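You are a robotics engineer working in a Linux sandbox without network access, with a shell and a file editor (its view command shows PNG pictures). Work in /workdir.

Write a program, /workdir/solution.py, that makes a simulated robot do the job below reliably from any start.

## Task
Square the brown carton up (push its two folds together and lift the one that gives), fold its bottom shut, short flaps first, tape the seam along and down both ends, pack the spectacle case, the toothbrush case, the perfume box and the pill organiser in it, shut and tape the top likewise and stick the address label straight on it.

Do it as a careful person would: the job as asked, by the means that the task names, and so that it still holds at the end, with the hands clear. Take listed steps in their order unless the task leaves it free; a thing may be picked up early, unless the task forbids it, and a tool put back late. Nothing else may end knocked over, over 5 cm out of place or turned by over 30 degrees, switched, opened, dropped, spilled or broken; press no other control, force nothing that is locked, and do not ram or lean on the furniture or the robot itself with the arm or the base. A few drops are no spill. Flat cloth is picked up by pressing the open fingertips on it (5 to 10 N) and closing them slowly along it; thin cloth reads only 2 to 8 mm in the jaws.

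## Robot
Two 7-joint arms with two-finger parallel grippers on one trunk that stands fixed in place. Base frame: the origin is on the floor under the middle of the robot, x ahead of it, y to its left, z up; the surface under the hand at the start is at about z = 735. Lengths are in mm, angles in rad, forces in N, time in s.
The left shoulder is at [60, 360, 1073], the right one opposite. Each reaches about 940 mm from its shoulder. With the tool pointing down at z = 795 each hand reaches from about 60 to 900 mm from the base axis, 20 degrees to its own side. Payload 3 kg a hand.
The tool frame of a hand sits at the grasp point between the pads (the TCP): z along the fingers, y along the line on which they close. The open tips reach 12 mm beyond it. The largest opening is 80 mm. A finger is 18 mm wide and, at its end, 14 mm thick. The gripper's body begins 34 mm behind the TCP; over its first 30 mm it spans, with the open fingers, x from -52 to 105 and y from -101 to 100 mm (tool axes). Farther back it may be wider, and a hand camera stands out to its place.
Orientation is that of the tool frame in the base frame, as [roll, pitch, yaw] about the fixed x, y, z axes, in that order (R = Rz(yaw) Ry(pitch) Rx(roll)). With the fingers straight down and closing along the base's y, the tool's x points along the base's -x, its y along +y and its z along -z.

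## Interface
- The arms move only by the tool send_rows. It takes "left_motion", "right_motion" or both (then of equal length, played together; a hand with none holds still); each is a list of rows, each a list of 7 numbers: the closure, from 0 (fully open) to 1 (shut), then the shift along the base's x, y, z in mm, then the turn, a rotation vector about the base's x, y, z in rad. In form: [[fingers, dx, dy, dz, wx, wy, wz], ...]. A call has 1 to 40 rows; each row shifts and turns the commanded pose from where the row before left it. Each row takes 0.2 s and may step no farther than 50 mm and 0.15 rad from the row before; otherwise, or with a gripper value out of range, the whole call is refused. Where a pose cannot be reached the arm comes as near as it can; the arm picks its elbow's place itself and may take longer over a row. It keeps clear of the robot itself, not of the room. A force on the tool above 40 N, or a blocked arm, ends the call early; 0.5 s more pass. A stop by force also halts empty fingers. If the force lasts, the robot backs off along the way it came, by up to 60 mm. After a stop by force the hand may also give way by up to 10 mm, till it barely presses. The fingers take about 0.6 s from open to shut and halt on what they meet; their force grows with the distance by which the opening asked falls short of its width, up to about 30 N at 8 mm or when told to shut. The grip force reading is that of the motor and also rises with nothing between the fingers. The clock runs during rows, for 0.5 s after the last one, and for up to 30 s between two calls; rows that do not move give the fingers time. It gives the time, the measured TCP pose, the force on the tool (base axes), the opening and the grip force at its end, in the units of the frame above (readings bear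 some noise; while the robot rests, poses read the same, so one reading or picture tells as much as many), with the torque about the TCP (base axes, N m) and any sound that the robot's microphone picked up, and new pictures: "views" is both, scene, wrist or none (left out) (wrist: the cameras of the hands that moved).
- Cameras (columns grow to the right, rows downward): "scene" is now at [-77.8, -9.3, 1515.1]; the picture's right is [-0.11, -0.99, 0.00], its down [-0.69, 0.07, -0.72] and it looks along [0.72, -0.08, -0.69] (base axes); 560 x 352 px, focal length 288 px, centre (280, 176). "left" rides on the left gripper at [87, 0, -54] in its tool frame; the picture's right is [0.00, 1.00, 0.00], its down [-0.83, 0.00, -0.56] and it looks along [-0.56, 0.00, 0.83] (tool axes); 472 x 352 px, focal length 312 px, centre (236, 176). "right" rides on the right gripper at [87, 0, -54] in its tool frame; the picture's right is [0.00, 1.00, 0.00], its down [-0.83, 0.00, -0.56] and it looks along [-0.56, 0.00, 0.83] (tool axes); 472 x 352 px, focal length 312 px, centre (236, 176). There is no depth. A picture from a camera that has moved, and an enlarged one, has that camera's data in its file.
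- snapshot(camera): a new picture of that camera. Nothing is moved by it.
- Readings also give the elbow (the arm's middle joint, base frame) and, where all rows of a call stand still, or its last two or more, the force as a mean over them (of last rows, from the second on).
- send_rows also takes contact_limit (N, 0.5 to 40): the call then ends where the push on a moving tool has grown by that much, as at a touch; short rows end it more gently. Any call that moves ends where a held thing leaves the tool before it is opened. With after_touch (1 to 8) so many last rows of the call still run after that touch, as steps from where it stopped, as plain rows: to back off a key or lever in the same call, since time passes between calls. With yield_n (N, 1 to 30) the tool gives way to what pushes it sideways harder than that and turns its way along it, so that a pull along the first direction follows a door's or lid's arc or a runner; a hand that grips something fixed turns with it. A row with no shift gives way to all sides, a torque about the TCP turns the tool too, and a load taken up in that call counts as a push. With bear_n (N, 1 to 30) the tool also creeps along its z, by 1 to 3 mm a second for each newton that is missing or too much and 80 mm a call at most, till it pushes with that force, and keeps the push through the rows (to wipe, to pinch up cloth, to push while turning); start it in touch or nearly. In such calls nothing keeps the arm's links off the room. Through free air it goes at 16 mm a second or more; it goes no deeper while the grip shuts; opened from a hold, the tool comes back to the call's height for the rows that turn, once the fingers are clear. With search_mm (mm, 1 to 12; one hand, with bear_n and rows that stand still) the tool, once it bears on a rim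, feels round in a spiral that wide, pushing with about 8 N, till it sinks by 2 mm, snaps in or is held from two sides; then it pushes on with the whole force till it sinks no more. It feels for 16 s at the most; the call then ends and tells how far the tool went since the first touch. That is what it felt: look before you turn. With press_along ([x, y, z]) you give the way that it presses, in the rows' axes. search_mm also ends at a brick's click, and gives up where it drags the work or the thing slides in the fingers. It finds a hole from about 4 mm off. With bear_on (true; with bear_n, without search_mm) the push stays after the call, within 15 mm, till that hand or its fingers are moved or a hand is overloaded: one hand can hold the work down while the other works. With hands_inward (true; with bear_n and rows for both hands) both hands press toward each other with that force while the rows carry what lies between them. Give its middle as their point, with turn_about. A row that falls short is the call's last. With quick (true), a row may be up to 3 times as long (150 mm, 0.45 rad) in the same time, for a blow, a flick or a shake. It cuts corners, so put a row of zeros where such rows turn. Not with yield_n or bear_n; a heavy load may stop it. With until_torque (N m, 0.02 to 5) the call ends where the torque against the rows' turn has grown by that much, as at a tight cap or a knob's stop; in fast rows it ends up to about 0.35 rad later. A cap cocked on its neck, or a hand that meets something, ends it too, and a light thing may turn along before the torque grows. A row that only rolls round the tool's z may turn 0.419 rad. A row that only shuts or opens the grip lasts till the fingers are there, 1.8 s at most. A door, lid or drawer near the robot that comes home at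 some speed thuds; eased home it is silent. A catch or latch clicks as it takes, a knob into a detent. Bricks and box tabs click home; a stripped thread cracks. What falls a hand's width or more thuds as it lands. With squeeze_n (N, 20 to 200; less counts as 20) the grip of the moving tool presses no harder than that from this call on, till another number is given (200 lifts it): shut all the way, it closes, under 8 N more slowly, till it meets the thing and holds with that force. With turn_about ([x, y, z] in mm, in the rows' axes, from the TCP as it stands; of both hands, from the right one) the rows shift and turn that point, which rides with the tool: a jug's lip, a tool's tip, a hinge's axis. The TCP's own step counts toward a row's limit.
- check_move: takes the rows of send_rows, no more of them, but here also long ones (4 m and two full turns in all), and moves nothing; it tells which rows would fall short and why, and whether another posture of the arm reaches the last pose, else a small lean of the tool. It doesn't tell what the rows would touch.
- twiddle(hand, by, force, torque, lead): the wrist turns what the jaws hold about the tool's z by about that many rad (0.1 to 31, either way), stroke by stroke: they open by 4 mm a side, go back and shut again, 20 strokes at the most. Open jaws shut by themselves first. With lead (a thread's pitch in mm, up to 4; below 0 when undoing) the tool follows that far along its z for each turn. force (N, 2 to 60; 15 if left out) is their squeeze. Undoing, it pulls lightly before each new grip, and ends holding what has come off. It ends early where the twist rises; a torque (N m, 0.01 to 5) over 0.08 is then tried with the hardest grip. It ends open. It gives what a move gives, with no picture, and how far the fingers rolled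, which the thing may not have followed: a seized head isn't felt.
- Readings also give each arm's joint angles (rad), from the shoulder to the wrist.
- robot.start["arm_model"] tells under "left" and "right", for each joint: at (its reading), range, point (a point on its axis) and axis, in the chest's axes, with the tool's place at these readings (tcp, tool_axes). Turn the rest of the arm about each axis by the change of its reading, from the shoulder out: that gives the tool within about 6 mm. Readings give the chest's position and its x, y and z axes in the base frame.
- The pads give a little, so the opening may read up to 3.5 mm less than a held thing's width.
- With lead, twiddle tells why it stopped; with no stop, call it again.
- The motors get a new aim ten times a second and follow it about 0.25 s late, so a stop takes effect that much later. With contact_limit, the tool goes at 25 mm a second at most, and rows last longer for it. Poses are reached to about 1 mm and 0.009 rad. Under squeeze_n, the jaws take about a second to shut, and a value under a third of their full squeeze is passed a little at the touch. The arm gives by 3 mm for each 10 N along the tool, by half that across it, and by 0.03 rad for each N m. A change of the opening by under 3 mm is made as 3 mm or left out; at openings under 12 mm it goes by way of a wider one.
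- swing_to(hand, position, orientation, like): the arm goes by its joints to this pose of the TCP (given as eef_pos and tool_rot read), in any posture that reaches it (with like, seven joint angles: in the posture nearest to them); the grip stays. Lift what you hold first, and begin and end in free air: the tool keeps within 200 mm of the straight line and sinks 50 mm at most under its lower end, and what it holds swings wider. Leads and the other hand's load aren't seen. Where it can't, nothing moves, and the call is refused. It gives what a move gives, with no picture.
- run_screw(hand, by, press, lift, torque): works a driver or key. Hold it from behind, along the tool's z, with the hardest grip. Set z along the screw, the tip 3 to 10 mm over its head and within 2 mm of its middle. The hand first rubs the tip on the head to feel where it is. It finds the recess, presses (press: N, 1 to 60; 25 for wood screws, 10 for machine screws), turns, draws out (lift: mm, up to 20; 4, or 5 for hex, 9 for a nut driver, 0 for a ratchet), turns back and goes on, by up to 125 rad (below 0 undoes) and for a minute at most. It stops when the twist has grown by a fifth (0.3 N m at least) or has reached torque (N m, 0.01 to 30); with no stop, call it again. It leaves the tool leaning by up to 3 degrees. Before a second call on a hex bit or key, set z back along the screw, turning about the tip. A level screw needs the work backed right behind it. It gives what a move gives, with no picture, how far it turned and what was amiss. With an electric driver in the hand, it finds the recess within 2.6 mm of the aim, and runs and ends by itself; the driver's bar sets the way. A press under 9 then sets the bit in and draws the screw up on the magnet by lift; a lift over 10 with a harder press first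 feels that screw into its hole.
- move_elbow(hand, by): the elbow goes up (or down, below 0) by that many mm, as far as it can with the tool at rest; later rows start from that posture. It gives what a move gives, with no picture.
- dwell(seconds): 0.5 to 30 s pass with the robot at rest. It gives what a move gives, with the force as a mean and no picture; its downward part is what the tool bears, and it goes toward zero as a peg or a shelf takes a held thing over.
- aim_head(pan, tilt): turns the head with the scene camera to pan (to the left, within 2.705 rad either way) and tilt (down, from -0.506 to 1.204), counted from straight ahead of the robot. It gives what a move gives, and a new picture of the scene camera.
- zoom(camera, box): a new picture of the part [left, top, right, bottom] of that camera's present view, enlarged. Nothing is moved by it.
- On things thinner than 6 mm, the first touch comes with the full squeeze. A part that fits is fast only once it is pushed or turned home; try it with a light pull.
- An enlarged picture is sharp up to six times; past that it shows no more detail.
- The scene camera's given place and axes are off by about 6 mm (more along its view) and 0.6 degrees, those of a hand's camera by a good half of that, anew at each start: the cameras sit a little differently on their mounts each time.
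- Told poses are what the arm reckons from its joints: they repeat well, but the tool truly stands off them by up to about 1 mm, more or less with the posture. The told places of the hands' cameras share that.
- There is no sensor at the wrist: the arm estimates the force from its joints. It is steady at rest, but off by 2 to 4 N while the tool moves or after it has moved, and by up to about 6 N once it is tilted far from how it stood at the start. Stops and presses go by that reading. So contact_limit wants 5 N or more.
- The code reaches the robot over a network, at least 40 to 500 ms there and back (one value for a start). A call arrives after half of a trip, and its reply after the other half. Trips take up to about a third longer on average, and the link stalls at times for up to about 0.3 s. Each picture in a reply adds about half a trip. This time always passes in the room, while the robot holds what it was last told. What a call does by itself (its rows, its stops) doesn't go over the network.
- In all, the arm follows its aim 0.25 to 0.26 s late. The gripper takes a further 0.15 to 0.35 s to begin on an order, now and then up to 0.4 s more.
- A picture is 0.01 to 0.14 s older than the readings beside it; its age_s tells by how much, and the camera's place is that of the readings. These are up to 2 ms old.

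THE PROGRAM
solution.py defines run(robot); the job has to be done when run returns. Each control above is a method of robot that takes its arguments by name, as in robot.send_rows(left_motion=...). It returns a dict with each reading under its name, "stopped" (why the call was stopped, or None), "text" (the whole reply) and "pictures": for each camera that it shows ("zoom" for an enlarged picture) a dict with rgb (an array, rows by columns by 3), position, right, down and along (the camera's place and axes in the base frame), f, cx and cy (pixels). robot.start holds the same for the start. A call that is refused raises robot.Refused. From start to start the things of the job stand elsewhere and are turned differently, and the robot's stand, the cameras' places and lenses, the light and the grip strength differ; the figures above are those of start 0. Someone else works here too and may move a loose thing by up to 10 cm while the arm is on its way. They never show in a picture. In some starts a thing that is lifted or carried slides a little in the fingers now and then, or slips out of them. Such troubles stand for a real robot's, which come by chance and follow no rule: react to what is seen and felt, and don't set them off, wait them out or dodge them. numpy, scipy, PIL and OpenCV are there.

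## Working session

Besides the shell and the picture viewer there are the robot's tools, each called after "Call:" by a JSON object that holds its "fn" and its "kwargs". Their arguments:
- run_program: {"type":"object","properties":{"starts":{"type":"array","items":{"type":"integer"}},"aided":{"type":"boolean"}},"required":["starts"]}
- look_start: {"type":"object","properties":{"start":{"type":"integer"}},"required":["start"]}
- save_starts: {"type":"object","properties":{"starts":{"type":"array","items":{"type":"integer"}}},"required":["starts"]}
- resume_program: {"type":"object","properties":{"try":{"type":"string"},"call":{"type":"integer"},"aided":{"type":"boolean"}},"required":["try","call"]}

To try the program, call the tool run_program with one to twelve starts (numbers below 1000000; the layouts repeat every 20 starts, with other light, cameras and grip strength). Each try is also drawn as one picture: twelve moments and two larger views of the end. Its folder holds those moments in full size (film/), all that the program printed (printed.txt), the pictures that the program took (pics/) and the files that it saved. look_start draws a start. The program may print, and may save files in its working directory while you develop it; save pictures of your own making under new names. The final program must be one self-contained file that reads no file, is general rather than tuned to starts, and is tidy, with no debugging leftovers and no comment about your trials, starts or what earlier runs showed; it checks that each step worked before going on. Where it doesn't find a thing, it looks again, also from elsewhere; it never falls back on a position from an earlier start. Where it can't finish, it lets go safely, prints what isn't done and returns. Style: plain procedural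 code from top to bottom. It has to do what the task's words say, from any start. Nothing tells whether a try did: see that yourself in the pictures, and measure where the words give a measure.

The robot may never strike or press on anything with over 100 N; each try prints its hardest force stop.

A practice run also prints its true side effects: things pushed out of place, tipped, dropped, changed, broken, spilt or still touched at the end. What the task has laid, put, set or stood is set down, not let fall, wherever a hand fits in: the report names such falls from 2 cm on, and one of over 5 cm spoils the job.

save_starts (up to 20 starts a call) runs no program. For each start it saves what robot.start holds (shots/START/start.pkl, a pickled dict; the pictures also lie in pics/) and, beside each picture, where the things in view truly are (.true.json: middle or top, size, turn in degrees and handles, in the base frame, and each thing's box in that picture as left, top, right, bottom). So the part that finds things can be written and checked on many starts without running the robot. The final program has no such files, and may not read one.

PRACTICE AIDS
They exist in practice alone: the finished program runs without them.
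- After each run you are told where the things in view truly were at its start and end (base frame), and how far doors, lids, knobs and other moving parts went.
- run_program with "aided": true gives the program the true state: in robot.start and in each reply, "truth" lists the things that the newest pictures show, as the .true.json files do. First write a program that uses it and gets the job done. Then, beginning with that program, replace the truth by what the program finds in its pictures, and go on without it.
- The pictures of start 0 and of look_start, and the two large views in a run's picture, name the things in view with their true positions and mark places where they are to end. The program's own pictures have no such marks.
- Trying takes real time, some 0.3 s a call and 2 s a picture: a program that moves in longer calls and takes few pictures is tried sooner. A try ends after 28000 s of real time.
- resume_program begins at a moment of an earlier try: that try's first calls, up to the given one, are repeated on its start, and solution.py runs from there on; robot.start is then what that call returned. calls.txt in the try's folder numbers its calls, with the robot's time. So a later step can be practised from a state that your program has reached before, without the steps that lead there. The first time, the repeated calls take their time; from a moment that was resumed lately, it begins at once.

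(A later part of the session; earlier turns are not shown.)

```bash
cd /workdir && cat src/f_move.py src/g_look.py
```

```text
# ---------------------------------------------------------------- moving

def call(name, **arguments):
    try:
        reply = getattr(S['robot'], name)(**arguments)
    except S['robot'].Refused as refusal:
        raise RuntimeError('%s was refused: %s' % (name, refusal))
    S.update(reply)
    if 'left the tool' in (reply.get('stopped') or ''):
        S['held'] = {}
    return reply


def pose(hand):
    return vec(*S[hand + '_eef_pos']), Rotation.from_euler('xyz', S[hand + '_tool_rot']).as_matrix()


def joints(hand):
    return vec(*S[hand + '_joint angles'])


def other(hand):
    return HANDS[hand == 'left']


def move(routes, step=45, angle=.14, **options):
    """Play the hands' routes together. True if it ended at a touch that was asked for; any other stop is an error."""
    rows, aim = {hand: [] for hand in routes}, dict(S['aim'])
    for ways in zip(*routes.values()):
        changes = {}
        for hand, way in zip(routes, ways):
            changes[hand] = np.r_[way[0] - aim[hand][0], Rotation.from_matrix(way[1] @ aim[hand][1].T).as_rotvec()]
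            aim[hand] = way[:2]
            S['closure'][hand] = way[2] if len(way) > 2 else S['closure'][hand]
        n = int(max(max(np.linalg.norm(c[:3]) / step, np.linalg.norm(c[3:]) / angle) for c in changes.values()) - 1e-6) + 1
        for hand in routes:
            rows[hand] += [np.r_[S['closure'][hand], changes[hand] / n].tolist()] * n
    count = len(rows[hand])
    for part in np.array_split(np.arange(count), (count + 39) // 40):
        stopped = call('send_rows', **{hand + '_motion': rows[hand][part[0]:part[-1] + 1] for hand in routes}, **options)['stopped']
        if stopped:
            break
    for hand in routes:
        S['aim'][hand] = pose(hand) if stopped or 'bear_n' in options else aim[hand]
    if stopped and 'as much as was asked' not in stopped:
        raise RuntimeError('a move was stopped: ' + stopped)
    return bool(stopped)


def go(hand, *route, **options):
    return move({hand: route}, **options)


def shift(hand, by, **options):
    return go(hand, raised(S['aim'][hand], by), **options)


def grip(hand, closure, **options):
    go(hand, (*S['aim'][hand], closure), **options)
    return S[hand + '_width']


def bear_down(hand, force):
    """Press down and keep the push while the other hand works."""
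    go(hand, *[S['aim'][hand]] * 8, bear_n=force, press_along=[0, 0, -1], bear_on=True)


def lift_off(hand, by):
    """End such a push."""
    shift(hand, by, step=15)
    S['aim'][hand] = pose(hand)


def crowding(gap, wanted):
    return 10 * np.clip(1 - gap / wanted, 0, None) ** 2


def room_boxes():
    """The wall to the right of the table and the door frame that stands out from it."""
    near, right, _ = S['table']
    return [block((-500, right - 500, 0), (1500, right - 15, 2500)), block((-500, right - 500, 0), (near + 10, right + 105, 2500))]


def mind_wall(hand, path):
    if (distance(arm_balls(hand, path), room_boxes()) - ARM_RADII).min() < -10:
        raise RuntimeError('the wall leaves the %s arm no room' % hand)


def strain(hand, q, avoid=()):
    """How near the postures come to the joints' limits, the room, the things and the balls to avoid."""
    margin = np.minimum(q - LIMITS[:, 0], LIMITS[:, 1] - q)
    margin[..., 3] = np.minimum(margin[..., 3], q[..., 3] - .45)
    balls = arm_balls(hand, q)
    boxes = room_boxes() + [box for name in ('carton', 'label') for box in S['boxes'].get(name, ())]
    gap = np.minimum(distance(balls, boxes), balls[..., 2] - TABLE - 45) - ARM_RADII
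    cost = crowding(margin, .35).sum(-1) + crowding(gap.min(-1), 30)
    if len(avoid):
        squares = (balls ** 2).sum(-1)[..., None] - 2 * balls @ avoid[:, :3].T + (avoid[:, :3] ** 2).sum(1)
        cost += crowding(((np.sqrt(np.maximum(squares, 0)) - avoid[:, 3]).min(-1) - ARM_RADII).min(-1), 50)
    return cost


def plan(hand, routes, avoid=(), like=None):
    """The easiest of the routes, as (cost, the posture to begin it in, route)."""
    best = (np.inf, None, None)
    for route in routes:
        poses = dense(route)
        q = postures(hand, *poses[0])
        if len(q):
            path = track(hand, q, poses)
            miss = np.linalg.norm(chain(hand, path)[-1][0] - np.array([p for p, _ in poses])[:, None], axis=-1)
            cost = (strain(hand, path, avoid) + miss ** 2).max(0)
            if like is None:
                cost += .5 * (path[..., 1:3] ** 2).sum(-1).mean(0) + .05 * ((q - REST) ** 2).sum(1)
            else:
                cost += 10 * ((q - like) ** 2).sum(1)
            if cost.min() < best[0]:
                best = (cost.min(), q[cost.argmin()], route)
    return best


def swing_straight(hand, q, splits=3):
    """Go to a posture by the joints, in halves where the whole way is refused."""
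    p, R = chain(hand, q)[-1]
    try:
        reply = call('swing_to', hand=hand, position=p.tolist(), orientation=Rotation.from_matrix(R).as_euler('xyz').tolist(), like=q.tolist())
    except RuntimeError:
        if not splits:
            raise
        swing_straight(hand, (joints(hand) + q) / 2, splits - 1)
        return swing_straight(hand, q, splits - 1)
    S['aim'][hand] = pose(hand)
    if reply['stopped']:
        raise RuntimeError('a swing was stopped: ' + reply['stopped'])


def swing(hand, q):
    """Go to a posture: along a flat arch with a load, and by way of higher ones if the direct way comes near something."""
    def nearest(q, goal):
        return np.clip(track(hand, q, between(chain(hand, q)[-1], goal, 40, .15))[-1, 0], LIMITS[:, 0] + .1, LIMITS[:, 1] - .1)

    def higher(q):
        return nearest(q, raised(chain(hand, q)[-1], 120 * UP))

    def cost(way):
        path = np.vstack([np.linspace(a, b, 14)[1:] for a, b in zip([now] + way, way)])
        fingers = np.vstack([hand_balls(p, R) for p, R in zip(*chain(hand, path)[-1])])
        apart = np.linalg.norm(fingers[:, None, :3] - arm[:, :3], axis=-1) - fingers[:, 3:] - arm[:, 3]
        return strain(hand, path, arm).max() + crowding(min(room(fingers, boxes), apart.min()), 30)

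    now = joints(hand)
    if np.abs(q - now).max() < .02:
        return
    arm = np.vstack([np.c_[arm_balls(other(hand), joints(other(hand))), ARM_RADII], hand_balls(*pose(other(hand)))])
    boxes = room_boxes() + things()
    ways = [[q], [higher(q), q], [higher(now), q], [higher(now), higher(q), q], [REST, q], [higher(now), REST, higher(q), q]]
    costs = [cost(way) + .5 * len(way) for way in ways]
    if hand in S['held']:
        line = [within_reach(hand, raised(p, 40 * UP)) for p in between(chain(hand, now)[-1], chain(hand, q)[-1], 150, .5)]
        ways.append([nearest(start, goal) for start, goal in zip(np.linspace(now, q, len(line) + 1)[1:], line[:-1])] + [q])
        costs.append(cost(ways[-1]) - 10)
    for posture in ways[np.argmin(costs)]:
        mind_wall(hand, np.linspace(joints(hand), posture, 9)[2:])
        if np.abs(posture - joints(hand)).max() > .01:
            swing_straight(hand, posture)


def enter(hand, routes, **options):
    """Swing to the beginning of the easiest route and give that route."""
    cost, q, route = plan(hand, routes, **options)
    if cost > 100:
        raise RuntimeError('out of the reach of the %s arm' % hand)
    mind_wall(hand, track(hand, q, dense(route)))
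    swing(hand, q)
    go(hand, route[0])
    return route


def rest(*hands):
    for hand in hands or HANDS:
        swing(hand, REST)


def set_down(hand, there):
    """Lower what a hand holds till it touches or is there, let it go and go up again."""
    above = S['aim'][hand]
    if go(hand, raised(there, 32 * UP), step=5, contact_limit=10):
        raise RuntimeError('something is in the way of what the hand holds')
    go(hand, raised(there, -3 * UP), step=3, contact_limit=6)
    del S['held'][hand]
    grip(hand, 1 - (S[hand + '_width'] + 10) / 80, squeeze_n=200)
    go(hand, above, step=25)


def let_go(*hands):
    """Set down what these hands still hold, open them and take them out of the way, as far as each of these can be done."""
    def lower_carton():
        move({hand: [raised(S['aim'][hand], (TABLE + 70 - S['aim'][hand][0][2]) * UP)] for hand in HANDS}, 5, contact_limit=10)

    def put_back(hand):
        grasp = S['held'][hand]
        shift(hand, 100 * UP, step=20)
        set_down(hand, enter(hand, [[raised(grasp, 200 * UP), grasp]])[1])

    def withdraw(hand):
        S['held'].pop(hand, None)
        grip(hand, min(S['closure'][hand], .7), squeeze_n=200)
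        if S['aim'][hand][0][2] < TABLE + 330:
            shift(hand, 10 * UP - 45 * S['aim'][hand][1][:, 2], step=10)
            shift(hand, 90 * UP, step=25)

    for hand in hands:
        S['aim'][hand] = pose(hand)
    if len(S['held']) == 2:
        parts = [(lower_carton,)]
    else:
        parts = [(put_back, hand) for hand in hands if hand in S['held'] and S[hand + '_width'] > 5]
    for part, *arguments in parts + [(part, hand) for part in (withdraw, rest) for hand in hands]:
        try:
            part(*arguments)
        except RuntimeError as trouble:
            print('While letting go,', trouble)


def attempt(step, *arguments, hands=HANDS, tries=3):
    """Do a step; where it goes wrong, let go with these hands and begin it again."""
    for _ in range(tries - 1):
        try:
            return step(*arguments)
        except RuntimeError as trouble:
            print('Trying again, because', trouble)
            let_go(*hands)
    return step(*arguments)


# ---------------------------------------------------------------- finding things

def head_view():
    S['head'] = make_view('scene', call('snapshot', camera='scene')['pictures']['scene'])
    return S['head']


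def zoom_view(place, z, half):
    """An enlarged picture of the head camera that spans half mm to either side of a place."""
    pixel, depth = project(S['head'], vec(place[0], place[1], z))
    whole = vec(*S['head']['rgb'].shape[1::-1]) / 2
    size = whole * min(half * S['head']['f'] / depth / whole[0], 1)
    middle = np.clip(pixel, size, 2 * whole - size)
    box = np.r_[middle - size, middle + size].astype(int).tolist()
    return make_view('scene', call('zoom', camera='scene', box=box)['pictures']['zoom'])


def hand_view(hand):
    return make_view(hand, call('snapshot', camera=hand)['pictures'][hand])


def views_round(hand, place, stations):
    """A hand's pictures of a place, taken from above at these (bearing toward its own side, height)."""
    def station(bearing, z):
        out = heading(bearing if hand == 'left' else -bearing)[0]
        return within_reach(hand, (vec(place[0], place[1], z) + 200 * out, tool(-UP, out), 0.))

    route = [station(*x) for x in stations]
    views = []
    for waypoint in enter(hand, [route]):
        go(hand, waypoint)
        views.append(hand_view(hand))
    rest(hand)
    if hand not in S['white']:
        set_white(views)
    return views


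def table_edges(view):
    """The table's near, right and left edge, where its top stands out most from the floor."""
    def rise(profile):
        return np.nan_to_num(profile[6:] - profile[:-6])

    x, y = np.arange(440., 1040, 4), np.arange(-980., 720, 4)
    points = np.stack([*np.meshgrid(x, y, indexing='ij'), np.full((len(x), len(y)), TABLE)], -1)
    grey = sample(view['rgb'].min(2), project(view, points)[0])
    near = x[3 + rise(np.percentile(grey[:72, 95:295], 70, axis=1)).argmax()]
    steps, y = rise(np.percentile(grey[(x > near + 10) & (x < near + 300)], 70, axis=0)), y[3:-3]
    fitting = np.abs(y - y[:, None] - TABLE_LENGTH) < 50
    right, left = np.unravel_index(((steps[:, None] - steps) * fitting).argmax(), fitting.shape)
    return near, y[right], y[left]


def looks(name):
    """A thing's ways to lie with their models, its colours, the yaws to try, and the colour, height and area of its middle patch."""
    if name in ITEMS:
        (length, width, height), rounding = ITEMS[name]
        models = [(size, partial(brick, size=size - vec(rounding, rounding, 0))) for size in ((length, width, height), (length, height, width))]
        return models, [name], (0, 60, 120), (name, TABLE + height / 2, .7 * length * (width + height))
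    if name == 'tape gun':
        lies = zip(('flat', 'overturned', 'standing', 'standing'), (GUN, OVERTURNED_GUN, *STANDING_GUNS))
        models = [(lie, partial(gun, boxes=boxes)) for lie, boxes in lies]
        return models, ['gun', 'shaded gun'], range(-90, 270, 45), ('red', TABLE + GUN_HEIGHT, 4000)
    if name == 'label':
        return [('flat', label)], ['label', 'paper'], (0,), ('label', TABLE + LABEL_HEIGHT, 4500)
    return [('flat', flat_carton)], ['carton'], (0,), ('carton', TABLE + 8, 72000)


def past_carton(*views):
    """These views without what the standing carton covers."""
    if 'carton' not in S['boxes']:
        return views
    return [dict(view, hidden=view['hidden'] | (silhouette(view, S['boxes']['carton']) > 0)) for view in views]


def sightings(name, hands):
    """Ever wider looks for a thing, as (views, places where it may be)."""
    colour, z, area = looks(name)[-1]
    half = {'tape gun': 270, 'flat carton': 330}.get(name, 200)
    if name in S['place']:
        yield past_carton(zoom_view(S['place'][name], z, half), *map(hand_view, hands)), [S['place'][name]]
    hands = hands or (['right'] if name == 'tape gun' else HANDS)
    rest(*hands)
    for spot in patches(*past_carton(head_view()), colour, z, area):
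        yield past_carton(zoom_view(spot, z, half)), []
    for y, hand in product((330, 450, 0), hands):
        yield past_carton(*views_round(hand, (760, y if hand == 'left' else -y), [(180, 1100)])), []


def note(name, place):
    S['place'][name] = place
    if name in ITEMS:
        S['boxes'][name] = brick(*place, S['size'][name])
    else:
        S['boxes'][name] = {'flat carton': flat_carton, 'tape gun': gun, 'label': feeder}[name](*place)
    return place


def locate(name, *hands):
    """Find a thing on the table with the head camera and those of these hands, and note where and how it lies."""
    models, colours, yaws, patch = looks(name)
    for views, starts in sightings(name, hands):
        starts += [(*spot[:2], yaw) for spot in patches(views[0], *patch) for yaw in yaws]
        tilt = (15, 6, 10) if name == 'tape gun' and len(views) > 1 else ()
        fits = []
        for lie, model in models:
            guesses = [guess for guess in search(model, starts, colours[0], views) if guess[0] < 1050 and (name != 'tape gun' or guess[1] < 100)]
            fits += [(*fit(model, np.r_[guess, np.zeros(len(tilt))], (50, 50, 30, *tilt), colour, views), lie)
                     for guess in guesses[:2] for colour in colours]
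        values, match, lie = max(fits, key=lambda result: result[1] + .15 * (result[2] == S['size'].get(name)), default=(None, 0, None))
        if match > .5:
            if name in ITEMS:
                S['size'][name] = lie
            elif name == 'tape gun':
                S['lift'], pitch = values[3:5] if tilt else (0, 0)
                S['upset'] = lie if lie != 'flat' or S['lift'] > 8 or abs(pitch) > 4 else None
            return note(name, values[:3])
    raise RuntimeError('the %s is not to be seen' % name)


def measure_carton(flaps, *hands):
    """Measure the standing carton, whose upper flaps should stand at these angles. Gives its place and their angles."""
    def model(*values):
        return carton(*values, upright=S['upright'])

    guess, z = S['place']['carton'], TABLE + RIM[S['upright']] - 40
    for wide in (False, True):
        views = [zoom_view(guess, z, 450 if wide else 300)] + [hand_view(hand) for hand in hands]
        starts = [(*spot[:2], yaw) for spot in patches(views[0], 'carton', z, 60000) for yaw in range(0, 180, 45)] if wide else [guess]
        shears = (0, 25, 50) if wide and flaps == OPEN else (0,)
        start = search(model, [(*place, *flaps, shear) for place in starts + [guess] * wide for shear in shears], 'carton', views)[0]
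        values, match = fit(model, start, (30, 30, 15, 12, 12, 12, 12, 8), 'carton', views, (14, 8, 4, 4))
        if match > .55:
            if not 0 <= values[2] < 180:
                values = np.r_[values[:2], values[2] % 180, np.roll(values[3:7], 2), values[7]]
            S['place']['carton'], S['boxes']['carton'], S['shear'] = values[:3], model(*values), values[7]
            return values[:3], values[3:7]
    raise RuntimeError('the carton does not stand as it should')


def things(*but):
    """The boxes of all known things but these."""
    return [box for name, boxes in S['boxes'].items() if name not in but for box in boxes]


def roomiest(wish, xs, ys, gap):
    """The place, shifted from wish by one of the xs and ys, that best keeps gap(shift) at 15 mm or more."""
    shifts = [vec(x, y, 0) for x in xs for y in ys]
    return wish + max(shifts, key=lambda by: min(gap(by), 15) - .06 * np.linalg.norm(by))
```

```bash
cd /workdir && cat src/h_steps.py
```

```text
# ---------------------------------------------------------------- loose things

def survey():
    """Find the table and the things on it, and measure on the flat carton how the cameras sit on their mounts."""
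    for hand in HANDS:
        swing_straight(hand, REST)
    S['head'] = make_view('scene', call('aim_head', pan=0, tilt=.72)['pictures']['scene'])
    S['table'] = table_edges(S['head'])
    set_white([S['head']])
    flat = locate('flat carton')
    views = [view for hand in HANDS for view in views_round(hand, flat, ((80, 1060), (140, 1130), (195, 1080)))]
    views.append(zoom_view(flat, TABLE, 330))
    flat, match = fit(flat_carton, flat, (50, 50, 20), 'carton', views, (25, 14, 8, 4, 4), ('scene',) + HANDS)
    if match < .7:
        S['mount'] = {camera: np.zeros(6) for camera in S['mount']}
        raise RuntimeError('the pictures of the flat carton disagree')
    note('flat carton', flat)
    S['table'] = table_edges(S['head'])
    for name in (*ITEMS, 'tape gun', 'label'):
        locate(name)


def moved(name, before, after, slack):
    """Whether two places of a thing differ by more than the hands allow for."""
    return np.linalg.norm((after - before)[:2]) > 2.5 * slack or abs(wrap(after[2] - before[2])) > (3 if name in ITEMS else 1.5) * slack


def approach(name, routes_to, slack=1):
    """Bring the hands to the beginning of routes to a thing, till it is seen from there to lie where they expect it."""
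    for look in range(6):
        before, upset = S['place'][name], S['upset']
        routes = {hand: enter(hand, choices) for hand, choices in routes_to(before).items()}
        there = {hand: joints(hand) for hand in routes}
        changed = moved(name, before, locate(name, *routes), slack * max(1, look / 2)) or S['upset'] != upset
        if not changed and all(np.allclose(joints(hand), q, atol=.02) for hand, q in there.items()):
            return routes
    raise RuntimeError('the %s does not keep still' % name)


def reach(routes, step=5):
    """Move where nothing should be in the way."""
    if move(routes, step, contact_limit=9):
        raise RuntimeError('something is in the way of the fingers')


def grasps(name, place, hand):
    """Ways down to an item's long sides: the plain ones where they have room and are in reach, or else the next best."""
    _, width, height = S['size'][name]
    along, across = heading(place[2])
    away = unit((place - SHOULDER[hand]) * vec(1, 1, 0))
    ways = []
    for (spare, aside), lean, side in product(((24, 0), (14, 0), (24, 5), (24, -5)),
                                              (0 * UP, .18 * across, -.18 * across, .19 * away, .37 * away), (along, -along)):
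        grasp = tip_at(vec(place[0], place[1], TABLE + height - 13) + across * aside, lean - UP, side, 1 - (width + spare) / 80)
        merit = min(room(hand_balls(*grasp), things(name)), 4) - (24 - spare + abs(aside)) / 20 - 6 * np.linalg.norm(lean)
        if in_reach(hand, raised(grasp, 225 * UP)):
            ways.append((merit, [raised(grasp, 120 * UP), grasp]))
    return [way for merit, way in ways if merit > max(merit for merit, _ in ways) - .2]


def hand_for(name):
    return HANDS[int(S['place'][name][1] < np.mean(S['table'][1:]))]


def take(name):
    """Lift an item a little with the hand on its side of the table. Gives that hand and its pose at the grasp."""
    hand = hand_for(name)
    grasp = approach(name, lambda place: {hand: grasps(name, place, hand)})[hand][1]
    go(hand, raised(grasp, 45 * UP))
    reach({hand: [grasp]})
    grip(hand, 1., squeeze_n=20)
    S['held'][hand] = grasp[:2]
    del S['boxes'][name]
    shift(hand, 55 * UP, step=12)
    if S[hand + '_width'] < min(S['size'][name]) - 6:
        raise RuntimeError('the fingers missed the ' + name)
    return hand, grasp[:2]


def clear_away(name, needed):
    """Put an item aside if it lies within the balls that are needed."""
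    def gap(by):
        corners = S['boxes'][name][0] + by
        inside = min((corners.min(0)[:2] - (near, right)).min(), left - corners[:, 1].max())
        return min(room(needed, S['boxes'][name], -by), room(specks(S['boxes'][name]), things(name), by) - 8, inside + 5)

    near, right, left = S['table']
    if name not in S['boxes']:
        locate(name)
    for _ in range(3):
        if room(needed, S['boxes'][name]) > 3:
            return
        goal = roomiest(S['place'][name], range(-100, 61, 10), range(-120, 121, 10), gap)
        hand, grasp = take(name)
        by = (goal - S['place'][name]) * vec(1, 1, 0)
        shift(hand, by, step=25)
        set_down(hand, raised(grasp, by))
        note(name, goal)
        shift(hand, 65 * UP)
        locate(name, hand)
        rest(hand)
    raise RuntimeError('there is no room for the ' + name)


# ---------------------------------------------------------------- the carton

def holding_plan(place):
    """The cost of taping the carton at a place, and the left arm's posture beside the way of the right one."""
    poses = dense([way for ways in taping_routes(place, S['upright']).values() for way in ways])[::2]
    taping, q, _ = plan('right', [poses], like=TAPING_POSTURE)
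    if q is None:
        return np.inf, None
    arm = [np.c_[arm_balls('right', q), ARM_RADII] for q in track('right', q, poses)[:, 0]]
    holding, q, _ = plan('left', [[hold(place, S['upright'], True, 0)]], np.vstack(arm + [hand_balls(*p)[[6, 18, 22]] for p in poses]))
    return taping + holding, q


def closing_site():
    """Where both arms can shut and tape the carton, clear of the feeder, the tape gun, the wall and the table's edge."""
    near, right, _ = S['table']
    upright = S['upright']
    least = near + (70 if upright else 90)
    x = max(least, 685, 0 if upright else min(near + 115, 710))
    wish = vec(x, np.clip(max(S['place']['tape gun'][1] + 290, right + 605), np.interp(x, [700, 730], [-95, -25]), -20), 126)
    parts = closing_routes(wish, upright, SPREAD if upright else TUCKED).values()
    routes = [[way for part in parts for way in part.get(hand, ())] for hand in HANDS] + [[hold(wish, upright, True, 0)]]
    if not upright:
        routes += [turning_route(hand, wish, wish)[:4] for hand in HANDS]
    balls = np.vstack([swept(route) for route in routes] + [footprint(wish)])
    boxes = [*S['boxes']['label'], *S['boxes']['tape gun']]
    site = roomiest(wish, np.arange(0, max(least - x, -40) - 1, -10), range(-40, 31, 10), lambda by: room(balls, boxes, by))
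    return min((site + vec(0, 0, spin) for spin in (0, -3, 3)), key=lambda place: holding_plan(place + vec(5, -5, 0))[0])


def footprint(place):
    """Balls round the table's part in which the standing carton turns."""
    return np.array([(place[0] + 140 * cos(a), place[1] + 140 * sin(a), TABLE + 12, 12) for a in range(0, 360, 8)])


def slide_flat(goal):
    """Slide the flat carton under the right hand's open fingertips."""
    def routes_to(flat):
        press = tip_at(vec(flat[0], flat[1], TABLE + 25), -UP, heading(flat[2] + 180)[0], 0.)
        route = [raised(press, 150 * UP), press]
        return {'right': [route, other_way(route)]}

    go('right', approach('flat carton', routes_to)['right'][1])
    shift('right', -25 * UP, step=2, contact_limit=7)
    bear_down('right', 8)
    shift('right', (goal - S['place']['flat carton']) * vec(1, 1, 0), step=4, bear_n=8)
    lift_off('right', 150 * UP)
    rest('right')


def make_room(site):
    """Slide the flat carton and shift the items till the hands have room to square it up and stand it at site."""
    def hands(flat, stages):
        return np.vstack([swept([way for _, routes in squaring_routes(flat, site)[stages] for way in routes[hand]]) for hand in HANDS])

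    for _ in range(5):
        goal = flat = locate('flat carton')
        at_folds, fixed = hands(flat, slice(6)), [*S['boxes']['label'], *S['boxes']['tape gun']]
        if room(at_folds, fixed) < 2:
            xs = np.arange(0, np.clip(S['table'][0] + 70 - flat[0], -70, -1), -10)
            goal = roomiest(flat, xs, range(-50, 51, 10), lambda by: room(at_folds, fixed, by))
        slide = (goal != flat).any()
        needed = [hands(goal, slice(None)), footprint(site)] + [specks(flat_carton(*goal)) + vec(0, 0, 0, 8)] * int(slide)
        for place in pulling_places(S['place']['tape gun']):
            needed += [hand_balls(*at_gun(place, 0, .38)), specks(gun(*place))]
        for name in ITEMS:
            attempt(clear_away, name, np.vstack(needed))
        if not slide:
            return
        slide_flat(goal)
    raise RuntimeError('there is no room at the folds')


def square_up():
    """Push the folds together, open the carton and stand it on its top flaps."""
    def routes_to(flat):
        return {hand: [[way for _, routes in squaring_routes(flat, site) for way in routes[hand]]] for hand in HANDS}

    site = S['site'] = vec(*closing_site()[:2], 64)
    make_room(site)
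    approach('flat carton', routes_to)
    for i, (step, routes) in enumerate(squaring_routes(S['place']['flat carton'], site)):
        move(routes, step)
        if i == 5:
            if S['left_contact_force'][1] - S['right_contact_force'][1] < 2:
                raise RuntimeError('the carton did not open')
            S['held'] = dict.fromkeys(HANDS)
    S['held'] = {}
    del S['boxes']['flat carton']
    S['place']['carton'], S['boxes']['carton'] = site, carton(*site)
    rest()


def confirm(flaps):
    """Make sure, with the hands about to touch it, that the carton still stands where it was measured."""
    before = S['place']['carton']
    change = measure_carton(flaps)[0] - before
    if np.linalg.norm(change[:2]) > 10 or abs(wrap(change[2])) > 5:
        raise RuntimeError('the carton has been moved')
    S['place']['carton'] = before


def bend_square():
    """Push the folds together once more where the carton has sprung back too far."""
    angle = 127
    for _ in range(4):
        place, _ = drag(S['site'], OPEN, 30)
        if S['shear'] < 5:
            return
        routes = {hand: enter(hand, [bending_route(hand, place, S['shear'], S['site'], angle)]) for hand in HANDS}
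        confirm(OPEN)
        for part, step in ((slice(1, 2), 25), (slice(2, 5), 6), (slice(5, 6), 45)):
            move({hand: route[part] for hand, route in routes.items()}, step, .04)
        S['place']['carton'], S['boxes']['carton'] = S['site'], carton(*S['site'])
        rest()
        angle += 4
    raise RuntimeError('the carton does not stay square')


def tuck_short_flaps():
    place, _ = measure_carton(OPEN)
    if plan('left', [tucking_route('left', place, 1)])[0] > 20:
        place, _ = drag(vec(*S['site'][:2], 80), OPEN, 20)
    routes = min(({hand: tucking_route(hand, place, side) for hand in HANDS} for side in (1, -1)),
                 key=lambda routes: sum(plan(hand, [route])[0] for hand, route in routes.items()))
    for hand, route in routes.items():
        enter(hand, [route])
    confirm(OPEN)
    move(routes, 20)
    rest()
    measure_carton(TUCKED)


def drag(goal, flaps, slack=10):
    """Drag the carton by a flap that stands up, till it is within slack of goal."""
    for _ in range(4):
        place, angles = measure_carton(flaps)
        if np.linalg.norm((goal - place)[:2]) < slack and abs(wrap(goal[2] - place[2])) < .3 * slack:
            return place, angles
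        routes = dragging_routes(place, S['shear'], goal, S['upright'])
        hand = min(HANDS, key=lambda hand: plan(hand, routes)[0])
        route = enter(hand, routes)
        confirm(flaps)
        go(hand, route[1], step=20)
        grip(hand, 1.)
        go(hand, *route[2:-2], step=15, angle=.08)
        grip(hand, .4)
        go(hand, route[-1])
        S['place']['carton'] = goal
        S['boxes']['carton'] = carton(*goal, *flaps, upright=S['upright'])
        rest(hand)
    raise RuntimeError('the carton does not follow the hand')


def fold():
    """Shut the upper flaps, the short ones first, and leave the left hand holding them down."""
    upright = S['upright']
    place, flaps = drag(closing_site(), SPREAD if upright else TUCKED)
    parts = closing_routes(place, upright, flaps)
    for hand in HANDS:
        enter(hand, [[way for part in parts.values() for way in part.get(hand, ())]])
    confirm(flaps)
    move(parts['shorts'], 10)
    move(parts['hold shorts'], 6)
    move(parts['reach long'], 20)
    if not 1.5 < grip('left', 1.) < 8:
        raise RuntimeError('the fingers missed the long flap')
    for name, step in (('first long', 6), ('cross over', 30), ('second long', 8)):
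        move(parts[name], step)
    grip('left', .75)
    for name, step in (('let go', 10), ('press', 6), ('reach seam', 20), ('take over', 4), ('shift', 30), ('press again', 3)):
        move(parts[name], step)
    shift('left', 20 * UP)
    shift('left', heading(place[2])[0] * 80 + 100 * UP)
    hold_seam(measure_carton(SHUT)[0])
    shift('right', 130 * UP)
    rest('right')
    if measure_carton(SHUT)[1].min() < 78:
        raise RuntimeError('the flaps are not shut')


def hold_seam(place):
    """Hold the flaps down with the left hand, in a posture that will leave the right arm room to tape."""
    def at(beside, height):
        return hold(place, S['upright'], beside, height)

    u, w = heading(place[2])
    above = raised(at(False, 120), u * 60 + w * 40)
    q = holding_plan(place)[1]
    if q is None:
        raise RuntimeError('the carton stands out of reach')
    swing('left', track('left', q, dense([at(True, 0), at(True, 35), at(False, 35), at(False, 0), above]))[-1, 0])
    go('left', at(False, 30), at(False, 4), step=20)
    bear_down('left', 18)
    S['beside'] = False


# ---------------------------------------------------------------- taping

def at_gun(place, height, closure, grasp='taping', roll=None):
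    """The right hand's waypoint over the tape gun, rolled about the handle where it would not reach upright."""
    seat, facing = GRASPS[grasp]
    roll = gun_roll(place, grasp) if roll is None else roll
    frame = turn(UP, place[2]) @ turn(vec(1, 0, 0), roll * -np.sign(sin(place[2])))
    return stand(seat + UP * (GUN_HEIGHT + roll / 5), *place) + height * frame[:, 2], frame @ facing, closure


def gun_roll(place, grasp='taping'):
    return next((roll for roll in range(0, 40, 4) if in_reach('right', at_gun(place, 0, 0., grasp, roll))), 40)


def pulling_places(place):
    """The places by which the tape gun is pulled nearer, till the upright hand reaches it."""
    places = [place]
    while gun_roll(places[-1] + vec(8, 0, 0) * (len(places) > 1)):
        places.append(places[-1] - vec(8, 0, 0))
    return places


def pulling_route(place, grasp):
    """The way of the grasped tape gun over the table: a little nearer from afar, else to where the upright hand reaches it."""
    change = pulling_places(S.get('home', place))[-1] - place
    change = vec(-90, 0, 0) if grasp == 'far' else vec(*change[:2], wrap(change[2], 360))
    return [at_gun(stage, 0, 1., grasp) for stage in np.linspace(place, place + change, int(np.linalg.norm(change) / 8) + 2)]


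def gun_routes(place):
    """Choose the first grasp that suits the way the tape gun lies and needs little roll. Gives the way down and on from there."""
    choices = {None: ('taping', 'pulling', 'far'), 'standing': ('roll',)}.get(S['upset'], ('butt', 'pulling'))
    grasp = S['grasp'] = min(choices, key=lambda grasp: max(gun_roll(place, grasp), 20))
    heights = (170, 70, max(S['lift'], 0) - 6) if S['upset'] and grasp != 'roll' else (170, 50, 0)
    route = [at_gun(place, height, 0. if grasp == 'roll' else .38, grasp) for height in heights]
    if grasp == 'roll':
        route += [(route[2][0] + vec(-30, 0, 60), route[2][1], 1.)]
    elif grasp == 'butt':
        route += hanging_route(place, 1)[1:]
    elif S['upset'] or gun_roll(place):
        route += pulling_route(place, grasp)[1:]
    return {'right': [route]}


def hub():
    """The pixels that the red hub of the tape roll fills in the right hand's picture."""
    red = mask(hand_view('right'), 'red')[:240].astype(np.uint8)
    outlines = cv2.findContours(cv2.morphologyEx(red, cv2.MORPH_OPEN, np.ones((7, 7), np.uint8)), cv2.RETR_EXTERNAL, cv2.CHAIN_APPROX_SIMPLE)[0]
    filled = np.zeros_like(red)
    if outlines:
        cv2.fillConvexPoly(filled, cv2.convexHull(max(outlines, key=cv2.contourArea)), 1)
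    return filled > 0


def gun_slipped():
    now = hub()
    return (now ^ S['hub']).sum() > .1 * (now | S['hub']).sum()


def grasp_gun():
    """Grasp the tape gun; at its butt only lightly, so that it can swing. Gives the way it has to go before it can be used."""
    route = approach('tape gun', gun_routes)['right']
    S.setdefault('home', S['place']['tape gun'])
    go('right', route[1], step=25)
    if go('right', route[2], step=5, contact_limit=9):
        go('right', *route[1::-1])
        for name in ITEMS:
            if name in S['boxes'] and hand_for(name) == 'right':
                locate(name, 'right')
                clear_away(name, hand_balls(*route[2]))
        raise RuntimeError('something was in the way of the fingers')
    if abs(grip('right', 1., squeeze_n=20 if S['grasp'] == 'butt' else 200) - (56 if S['grasp'] == 'roll' else 26)) > 10:
        raise RuntimeError('the fingers missed the tape gun')
    S['hub'], S['held']['right'] = hub(), route[2][:2]
    return route[3:]


def release_gun():
    """Let the tape gun go and look how it lies."""
    del S['held']['right']
    for closure in [0.] if S['grasp'] == 'roll' else [.62, .38]:
        grip('right', closure, squeeze_n=200)
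    if S['upset']:
        shift('right', -70 * S['aim']['right'][1][:, 2], step=8)
    shift('right', (110 if S['upset'] else 170) * UP)
    note('tape gun', pulling_places(S['home'])[-1])
    return locate('tape gun', 'right')


def take_gun():
    """Lift the tape gun in an upright grasp, for which it may first have to be laid flat or pulled nearer."""
    for _ in range(6):
        if 'home' in S:
            measure_carton(SHUT)
            locate('tape gun')
        way = grasp_gun()
        if not way:
            shift('right', 10 * UP, step=3)
            return shift('right', 80 * UP, step=15)
        goal = pulling_places(S['home'])[-1]
        go('right', *way, step=12 if S['grasp'] == 'butt' else 5, angle=.04)
        if S['grasp'] == 'butt':
            go('right', *enter('right', [hanging_route(goal, -1 if S['upset'] == 'overturned' else 1)[::-1]]), step=8)
        elif S['grasp'] == 'roll':
            go('right', *enter('right', [tipping_route(goal)]), step=5, contact_limit=10)
        release_gun()
    raise RuntimeError('the tape gun cannot be taken up')


def lay_gun_down():
    """Lay the tape gun where it was first taken; the table levels it if it has tipped in the fingers."""
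    if 'right' not in S['held']:
        take_gun()
    heights = (200, 130, 0) if gun_slipped() else (90, 30, 0)
    go('right', enter('right', [[at_gun(S['home'], height, 1.) for height in heights]])[1], step=15)
    go('right', at_gun(S['home'], -3, 1.), step=3, contact_limit=14)
    change = release_gun() - S['home']
    if np.linalg.norm(change[:2]) > 20 or abs(wrap(change[2], 360)) > 12 or S['upset']:
        raise RuntimeError('the tape gun does not lie where it should')


def put_gun_back():
    if 'home' in S:
        lay_gun_down()
        del S['home']
        rest('right')


def press_roller(start, toward, give):
    """Press the roller on the card, from start on, till the arm gives by so many mm. Gives the shift that this took."""
    def lag():
        (aim, wanted), (p, R) = S['aim']['right'], pose('right')
        return (aim - p + (wanted - R) @ facing.T @ (ROLLER - seat)) @ toward

    seat, facing = GRASPS['taping']
    go('right', start, step=5, angle=.06)
    free = lag()
    for _ in range(6):
        missing = give - (lag() - free)
        if missing < .7:
            break
        shift('right', toward * min(missing, give), step=3)
    return S['aim']['right'][0] - start[0]


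def roll_strip():
    """Roll the tape gun over the seam and both ends while the left hand keeps the flaps down."""
    def roll(name, by, step):
        go('right', *[raised(way, by) for way in parts[name]], step=step, angle=.06)

    bear_down('left', 18)
    take_gun()
    upright, place = S['upright'], S['place']['carton']
    parts, u = taping_routes(place, upright), heading(place[2])[0]
    enter('right', [[way for ways in parts.values() for way in ways]], like=TAPING_POSTURE)
    bear_down('left', 18)
    if gun_slipped() or go('right', *parts['come'], step=5, contact_limit=14) or gun_slipped():
        go('right', parts['come'][0], step=20)
        lay_gun_down()
        raise RuntimeError('the tape gun does not sit in the fingers as it should')
    roll('first end', press_roller(parts['first end'][0], u, 6), 4)
    roll('first edge', 0, 5)
    down = press_roller(parts['seam'][0], -UP, 4)
    roll('seam', down, 8)
    if not S['beside']:
        lift_off('left', 45 * UP)
        go('left', hold(place, upright, True, 35), hold(place, upright, True, 3), step=25)
        S['beside'] = True
    bear_down('left', 18)
    roll('rest of seam', down, 12)
    roll('second edge', 0, 6)
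    roll('second end', press_roller(parts['second end'][0], -u, 6), 5)
    roll('leave', 0, 25)


def contrast(view, line):
    """How much redder the card is on the seam's line than beside it, at these (distances along it, heights)."""
    at = carton_axes(S['place']['carton'], S['upright'])[2]
    across = np.arange(-60, 61, 2)
    points = np.array([[at(a, b, h) for b in across] for a, h in line])
    colours = sample(cv2.GaussianBlur(view['rgb'], (0, 0), 1), project(view, points)[0])
    redness = np.log((colours[..., 0] + 3) / (colours[..., 2] + 3))
    return np.median(redness[:, abs(across) < 15], 1) - np.median(redness[:, abs(across) > 33], 1)


def seam_contrast():
    return contrast(zoom_view(S['place']['carton'], TABLE + RIM[S['upright']], 220), [(a, 3) for a in range(-110, 111, 10)])


def taped():
    """Whether there is tape, which is redder than the card, all along the seam and well down both ends."""
    u, w, at = carton_axes(S['place']['carton'], S['upright'])
    contrasts = [seam_contrast()]
    for hand, end in zip(HANDS, (1, -1)):
        enter(hand, [[(at(a * end, 0, h), tool(w * lean - UP, u * end), 0.)]
                     for a, h, lean in ((220, 130, 0), (200, 90, 0), (170, 60, 0), (190, 80, .45))])
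        contrasts.append(contrast(hand_view(hand), [(end * (HALF_LONG + CARD), h) for h in range(-15, -46, -10)]))
        rest(hand)
    return np.concatenate(contrasts).min() > .1


def tape():
    """Tape the flaps that the left hand holds shut, once more if the strip has gaps."""
    for _ in range(3):
        attempt(roll_strip, hands=['right'], tries=4)
        lift_off('left', 70 * UP + 40 * heading(S['place']['carton'][2])[1])
        try:
            attempt(put_gun_back, hands=['right'])
        except RuntimeError as trouble:
            print('Leaving the tape gun for later, because', trouble)
            let_go('right')
        rest('left')
        place, flaps = measure_carton(SHUT)
        if flaps.min() < 78:
            break
        if taped():
            return
        hold_seam(place)
    raise RuntimeError('the tape does not hold')


# ---------------------------------------------------------------- packing

def packing_site():
    """Where the carton can be turned over and spread open within the left arm's reach, and leaves room above the items."""
    def gap(by):
        return min(room(hands, boxes, by) + 8, room(body, palms, by), 4 * (752 - np.linalg.norm((wish + by - SHOULDER['left'])[:2])))

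    near, right, left = S['table']
    wish = vec(max(675, near + 55), min((left + right) / 2 + 110, -10), 59)
    routes = [route for hand in HANDS for route in (turning_route(hand, S['place']['carton'], wish)[-4:], spreading_route(hand, wish, True))]
    hands, body = np.vstack([swept(route) for route in routes]), specks(carton(*wish, *SPREAD, upright=True))
    boxes = things('carton')
    palms = boxes + [stand([block((-52, -107, 55), (52, 107, 200))], *S['place'][name])[0] for name in ITEMS if name in S['boxes']]
    return roomiest(wish, np.arange(0, max(near + 55 - wish[0], -30) - 1, -10), range(-70, 121, 10), gap)


def turn_over():
    """Turn the carton onto its taped bottom between both hands, unless it stands so already."""
    place, _ = measure_carton(OPEN if S['upright'] else SHUT)
    if S['upright'] or np.median(seam_contrast()) < .4:
        S['upright'] = True
        return measure_carton(OPEN)
    goal = S['site'] = packing_site()
    routes = {hand: turning_route(hand, place, goal) for hand in HANDS}
    for hand, route in routes.items():
        enter(hand, [route])
    confirm(SHUT)
    for first, last, step, angle in ((1, 2, 20, .14), (2, 3, 4, .14), (3, 5, 8, .04), (5, -4, 45, .14), (-4, -3, 10, .14),
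                                     (-3, -2, 3, .14), (-2, -1, 3, .14), (-1, None, 30, .14)):
        S['held'] = dict.fromkeys(HANDS * (first in (3, 5, -4, -3)))
        move({hand: route[first:last] for hand, route in routes.items()}, step, angle)
    S['upright'], S['place']['carton'] = True, goal
    S['boxes']['carton'] = carton(*goal, upright=True)
    rest()
    measure_carton(OPEN)


def spread():
    """Bend the long flaps outward, so that the hands can reach into the carton."""
    place, _ = measure_carton(OPEN)
    routes = {hand: enter(hand, [route, other_way(route)]) for hand in HANDS for route in [spreading_route(hand, place, True)]}
    confirm(OPEN)
    move(routes, 12)
    S['boxes']['carton'] = carton(*place, *SPREAD, upright=True)
    rest()
    if measure_carton(SPREAD)[1][::2].max() > -50:
        raise RuntimeError('the long flaps do not stay out')


def drops(name, place):
    """Ways down into the carton for an item: the first two lie side by side, the others on top of them."""
    index = list(ITEMS).index(name)
    lane, lean = (38, -40)[index % 2], (15, 12)[index // 2]
    depth = (42 + (HALF_WIDE - abs(lane)) * sin(lean)) / cos(lean)
    u, w, at = carton_axes(place, True)
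    ends = [tip_at(at(0, lane, -depth) - 10 * side, w * np.sign(lane) * sin(lean) - UP * cos(lean), side, 1.) for side in (u, -u)]
    return [[raised(end, 200 * UP), end] for end in ends]


def lies_inside(name, place):
    """Whether a hand's camera sees the item in the carton."""
    hand = hand_for(name)
    enter(hand, drops(name, place))
    view = hand_view(hand)
    rest(hand)
    mouth = brick(*place, (2 * HALF_LONG, 2 * HALF_WIDE, RIM[True]))
    scale = project(view, mouth[0].mean(0))[1] / view['f']
    return (mask(view, name) & (silhouette(view, mouth) > 0)).sum() * scale ** 2 > .2 * np.prod(S['size'][name][:2])


def pack(name):
    place, _ = drag(S['site'], SPREAD, 25)
    if name not in S['boxes']:
        if lies_inside(name, place):
            return
        locate(name)
    hand, _ = take(name)
    shift(hand, 170 * UP)
    set_down(hand, enter(hand, drops(name, place))[1])
    if not lies_inside(name, place):
        raise RuntimeError('the %s is not in the carton' % name)
```

```bash
cd /workdir && cat src/i_label.py src/z_run.py; cat dev/build.py
```

```text
# ---------------------------------------------------------------- the label

def peeling_route(place):
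    """The left hand's way to the label's free end, where it pinches it, and off the feeder with it."""
    u, w = heading(place[2])
    return [tip_at(vec(place[0], place[1], TABLE + LABEL_HEIGHT + h) + u * (a - 57), u * cos(32) - UP * sin(32), -w, closure)
            for a, h, closure in ((-40, 150, .6), (-20, 3, .6), (15, 3, .6), (15, 12, .6), (0, 32, 1.), (-30, 170, 1.))]


def laying_routes(place):
    """The left hand's ways to lay the label along the near long flap, far end first, and to leave it; the right one's to pin it."""
    u, w, at = carton_axes(place, True)

    def pinch(a, h, closure):
        return tip_at(at(a, LABEL_LANE, h), -u * cos(42) - UP * sin(42), w, closure)

    lay = [pinch(a, h, 1.) for a, h in ((1, 150), (1, 92), (5, 76), (21, 58), (33, 38), (38, 20))]
    leave = [pinch(a, h, .85) for a, h in ((38, 24), (85, 26), (125, 120))]
    pin = [tip_at(at(a, LABEL_LANE, h), u * sin(25) - UP * cos(25), -u, 1.) for a, h in ((-67, 116), (-41, 26), (-41, 9))]
    return lay, leave, pin


def take_label():
    """Peel the label off the feeder. Gives the left hand's orientation."""
    route = approach('label', lambda place: {'left': [peeling_route(place), other_way(peeling_route(place))]})['left']
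    go('left', raised(route[1], 45 * UP), step=20)
    reach({'left': route[1:2]})
    go('left', route[2], step=5)
    go('left', route[3], step=2)
    grip('left', 1.)
    go('left', *route[4:], step=8)
    view = zoom_view(S['place']['label'], TABLE + LABEL_HEIGHT, 150)
    seat = (silhouette(view, label(*S['place']['label'])) > 0) & ~view['hidden']
    if (mask(view, 'paper') & seat).sum() > .5 * seat.sum():
        raise RuntimeError('the label is still on the feeder')
    return route[0][1]


def measure_label():
    """The place of the label on the carton's top."""
    def model(x, y, yaw):
        return label(x, y, yaw, RIM[True] + CARD)

    place, _ = measure_carton(SHUT)
    middle = carton_axes(place, True)[2](0, LABEL_LANE, CARD)
    views = [zoom_view(middle, middle[2], 170)]
    found, match = fit(model, search(model, [(*middle[:2], place[2])], 'paper', views)[0], (30, 30, 20), 'paper', views)
    if match < .55:
        raise RuntimeError('the label is not on the carton')
    return found


def lay_label():
    """Lay the label on the carton; the right hand pins it while the left one draws its finger off the glue."""
    facing = take_label()
    lay, leave, pin = laying_routes(S['place']['carton'])
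    if facing[2, 1] * lay[0][1][2, 1] < 0:
        lay, leave = other_way(lay), other_way(leave)
    enter('left', [lay + leave])
    enter('right', [pin])
    go('left', *lay[1:], step=6)
    go('right', pin[1], step=15)
    go('right', pin[2], step=3)
    bear_down('right', 8)
    go('left', *leave[:2], step=4)
    go('left', leave[2], step=20)
    lift_off('right', 100 * UP)
    rest()
    measure_label()


def press_label():
    """Press the label down all over with the right hand's shut fingertips."""
    def finger(a, b, h):
        return tip_at(at(a, b, top + h), -UP, -u, 1.)

    u, _, at = carton_axes(measure_label(), True)
    top = CARD
    go('right', enter('right', [[finger(0, 0, 90), finger(0, 0, 12), finger(48, 0, 0), finger(-48, 0, 0)]])[1], step=25)
    go('right', finger(0, 0, 1), step=3)
    bear_down('right', 8)
    top += (pose('right')[0] - finger(0, 0, 0)[0])[2]
    lift_off('right', 12 * UP)
    for b, way in ((0, 1), (22, -1), (-22, 1)):
        for a in np.linspace(-48, 48, 7) * way:
            go('right', finger(a, b, 5), step=10)
            go('right', finger(a, b, -3), finger(a, b, -3), finger(a, b, 5), step=3)
    shift('right', 100 * UP)
    rest()
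    if abs(wrap(measure_label()[2] - S['place']['carton'][2])) > 4:
        raise RuntimeError('the label does not lie straight')


# ---------------------------------------------------------------- the job

def begin(robot):
    S.update(robot.start, robot=robot, place={}, boxes={}, size={name: size for name, (size, _) in ITEMS.items()},
             white={}, held={}, upset=None, upright=False,
             mount={camera: np.zeros(6) for camera in ('scene',) + HANDS}, closure=dict.fromkeys(HANDS, 0.))
    S['aim'] = {hand: pose(hand) for hand in HANDS}


# What is to be done, how often it may be begun, and the step with its arguments.
STEPS = [('find the things', 2, survey), ('open the carton', 3, square_up), ('square the carton up', 2, bend_square),
         ('bend the short bottom flaps in', 2, tuck_short_flaps),
         ('fold the bottom shut', 3, fold), ('tape the bottom', 1, tape), ('turn the carton over', 2, turn_over),
         ('spread the top flaps', 2, spread), *[('pack the ' + name, 4, pack, name) for name in ITEMS],
         ('fold the top shut', 3, fold), ('tape the top', 1, tape),
         ('lay the label on', 3, lay_label), ('press the label down straight', 2, press_label), ('put the tape gun back', 2, put_gun_back)]


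def run(robot):
    begin(robot)
    for done, (_, tries, *step) in enumerate(STEPS):
        try:
            attempt(*step, tries=tries)
        except Exception as trouble:
            print('Stopping, because', trouble)
            print('Not done:', '; '.join(step[0] for step in STEPS[done:]))
            return let_go(*HANDS)
    print('The carton is packed, taped and labelled.')
"""build.py [final] | [run folder prefix or -] [state tag] [first] [last] [extra files]"""
import sys,glob,base64,pickle
src=''.join(open(f).read() for f in sorted(glob.glob('/workdir/src/?_*.py'))); a=sys.argv[1:]
if a[0]!='final':
    res=None
    if a[0]!='-':
        d=sorted(glob.glob('/workdir/runs/%s*'%a[0]))[0]; b=open('%s/state_%s.pkl'%(d,a[1]),'rb').read(); res=base64.b64encode(b).decode(); print('resume',d.split('/')[-1],'call',pickle.loads(b)[1])
    src+='\nRESUME=%r\nFIRST,LAST=%s,%s\n'%(res,a[2],a[3])+open('/workdir/dev/harness.py').read()+''.join(open(f).read() for f in a[4:])
compile(src,'solution.py','exec'); open('/workdir/solution.py','w').write(src)
```

```bash
cd /workdir && rm -rf /tmp/src_c17 && cp -r src /tmp/src_c17 && python3 dev/build.py final && wc solution.py && python3 -c "import solution" && grep -n "open(\|pickle\|truth" solution.py | head
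```

```text
 1841 11838 86752 solution.py
```

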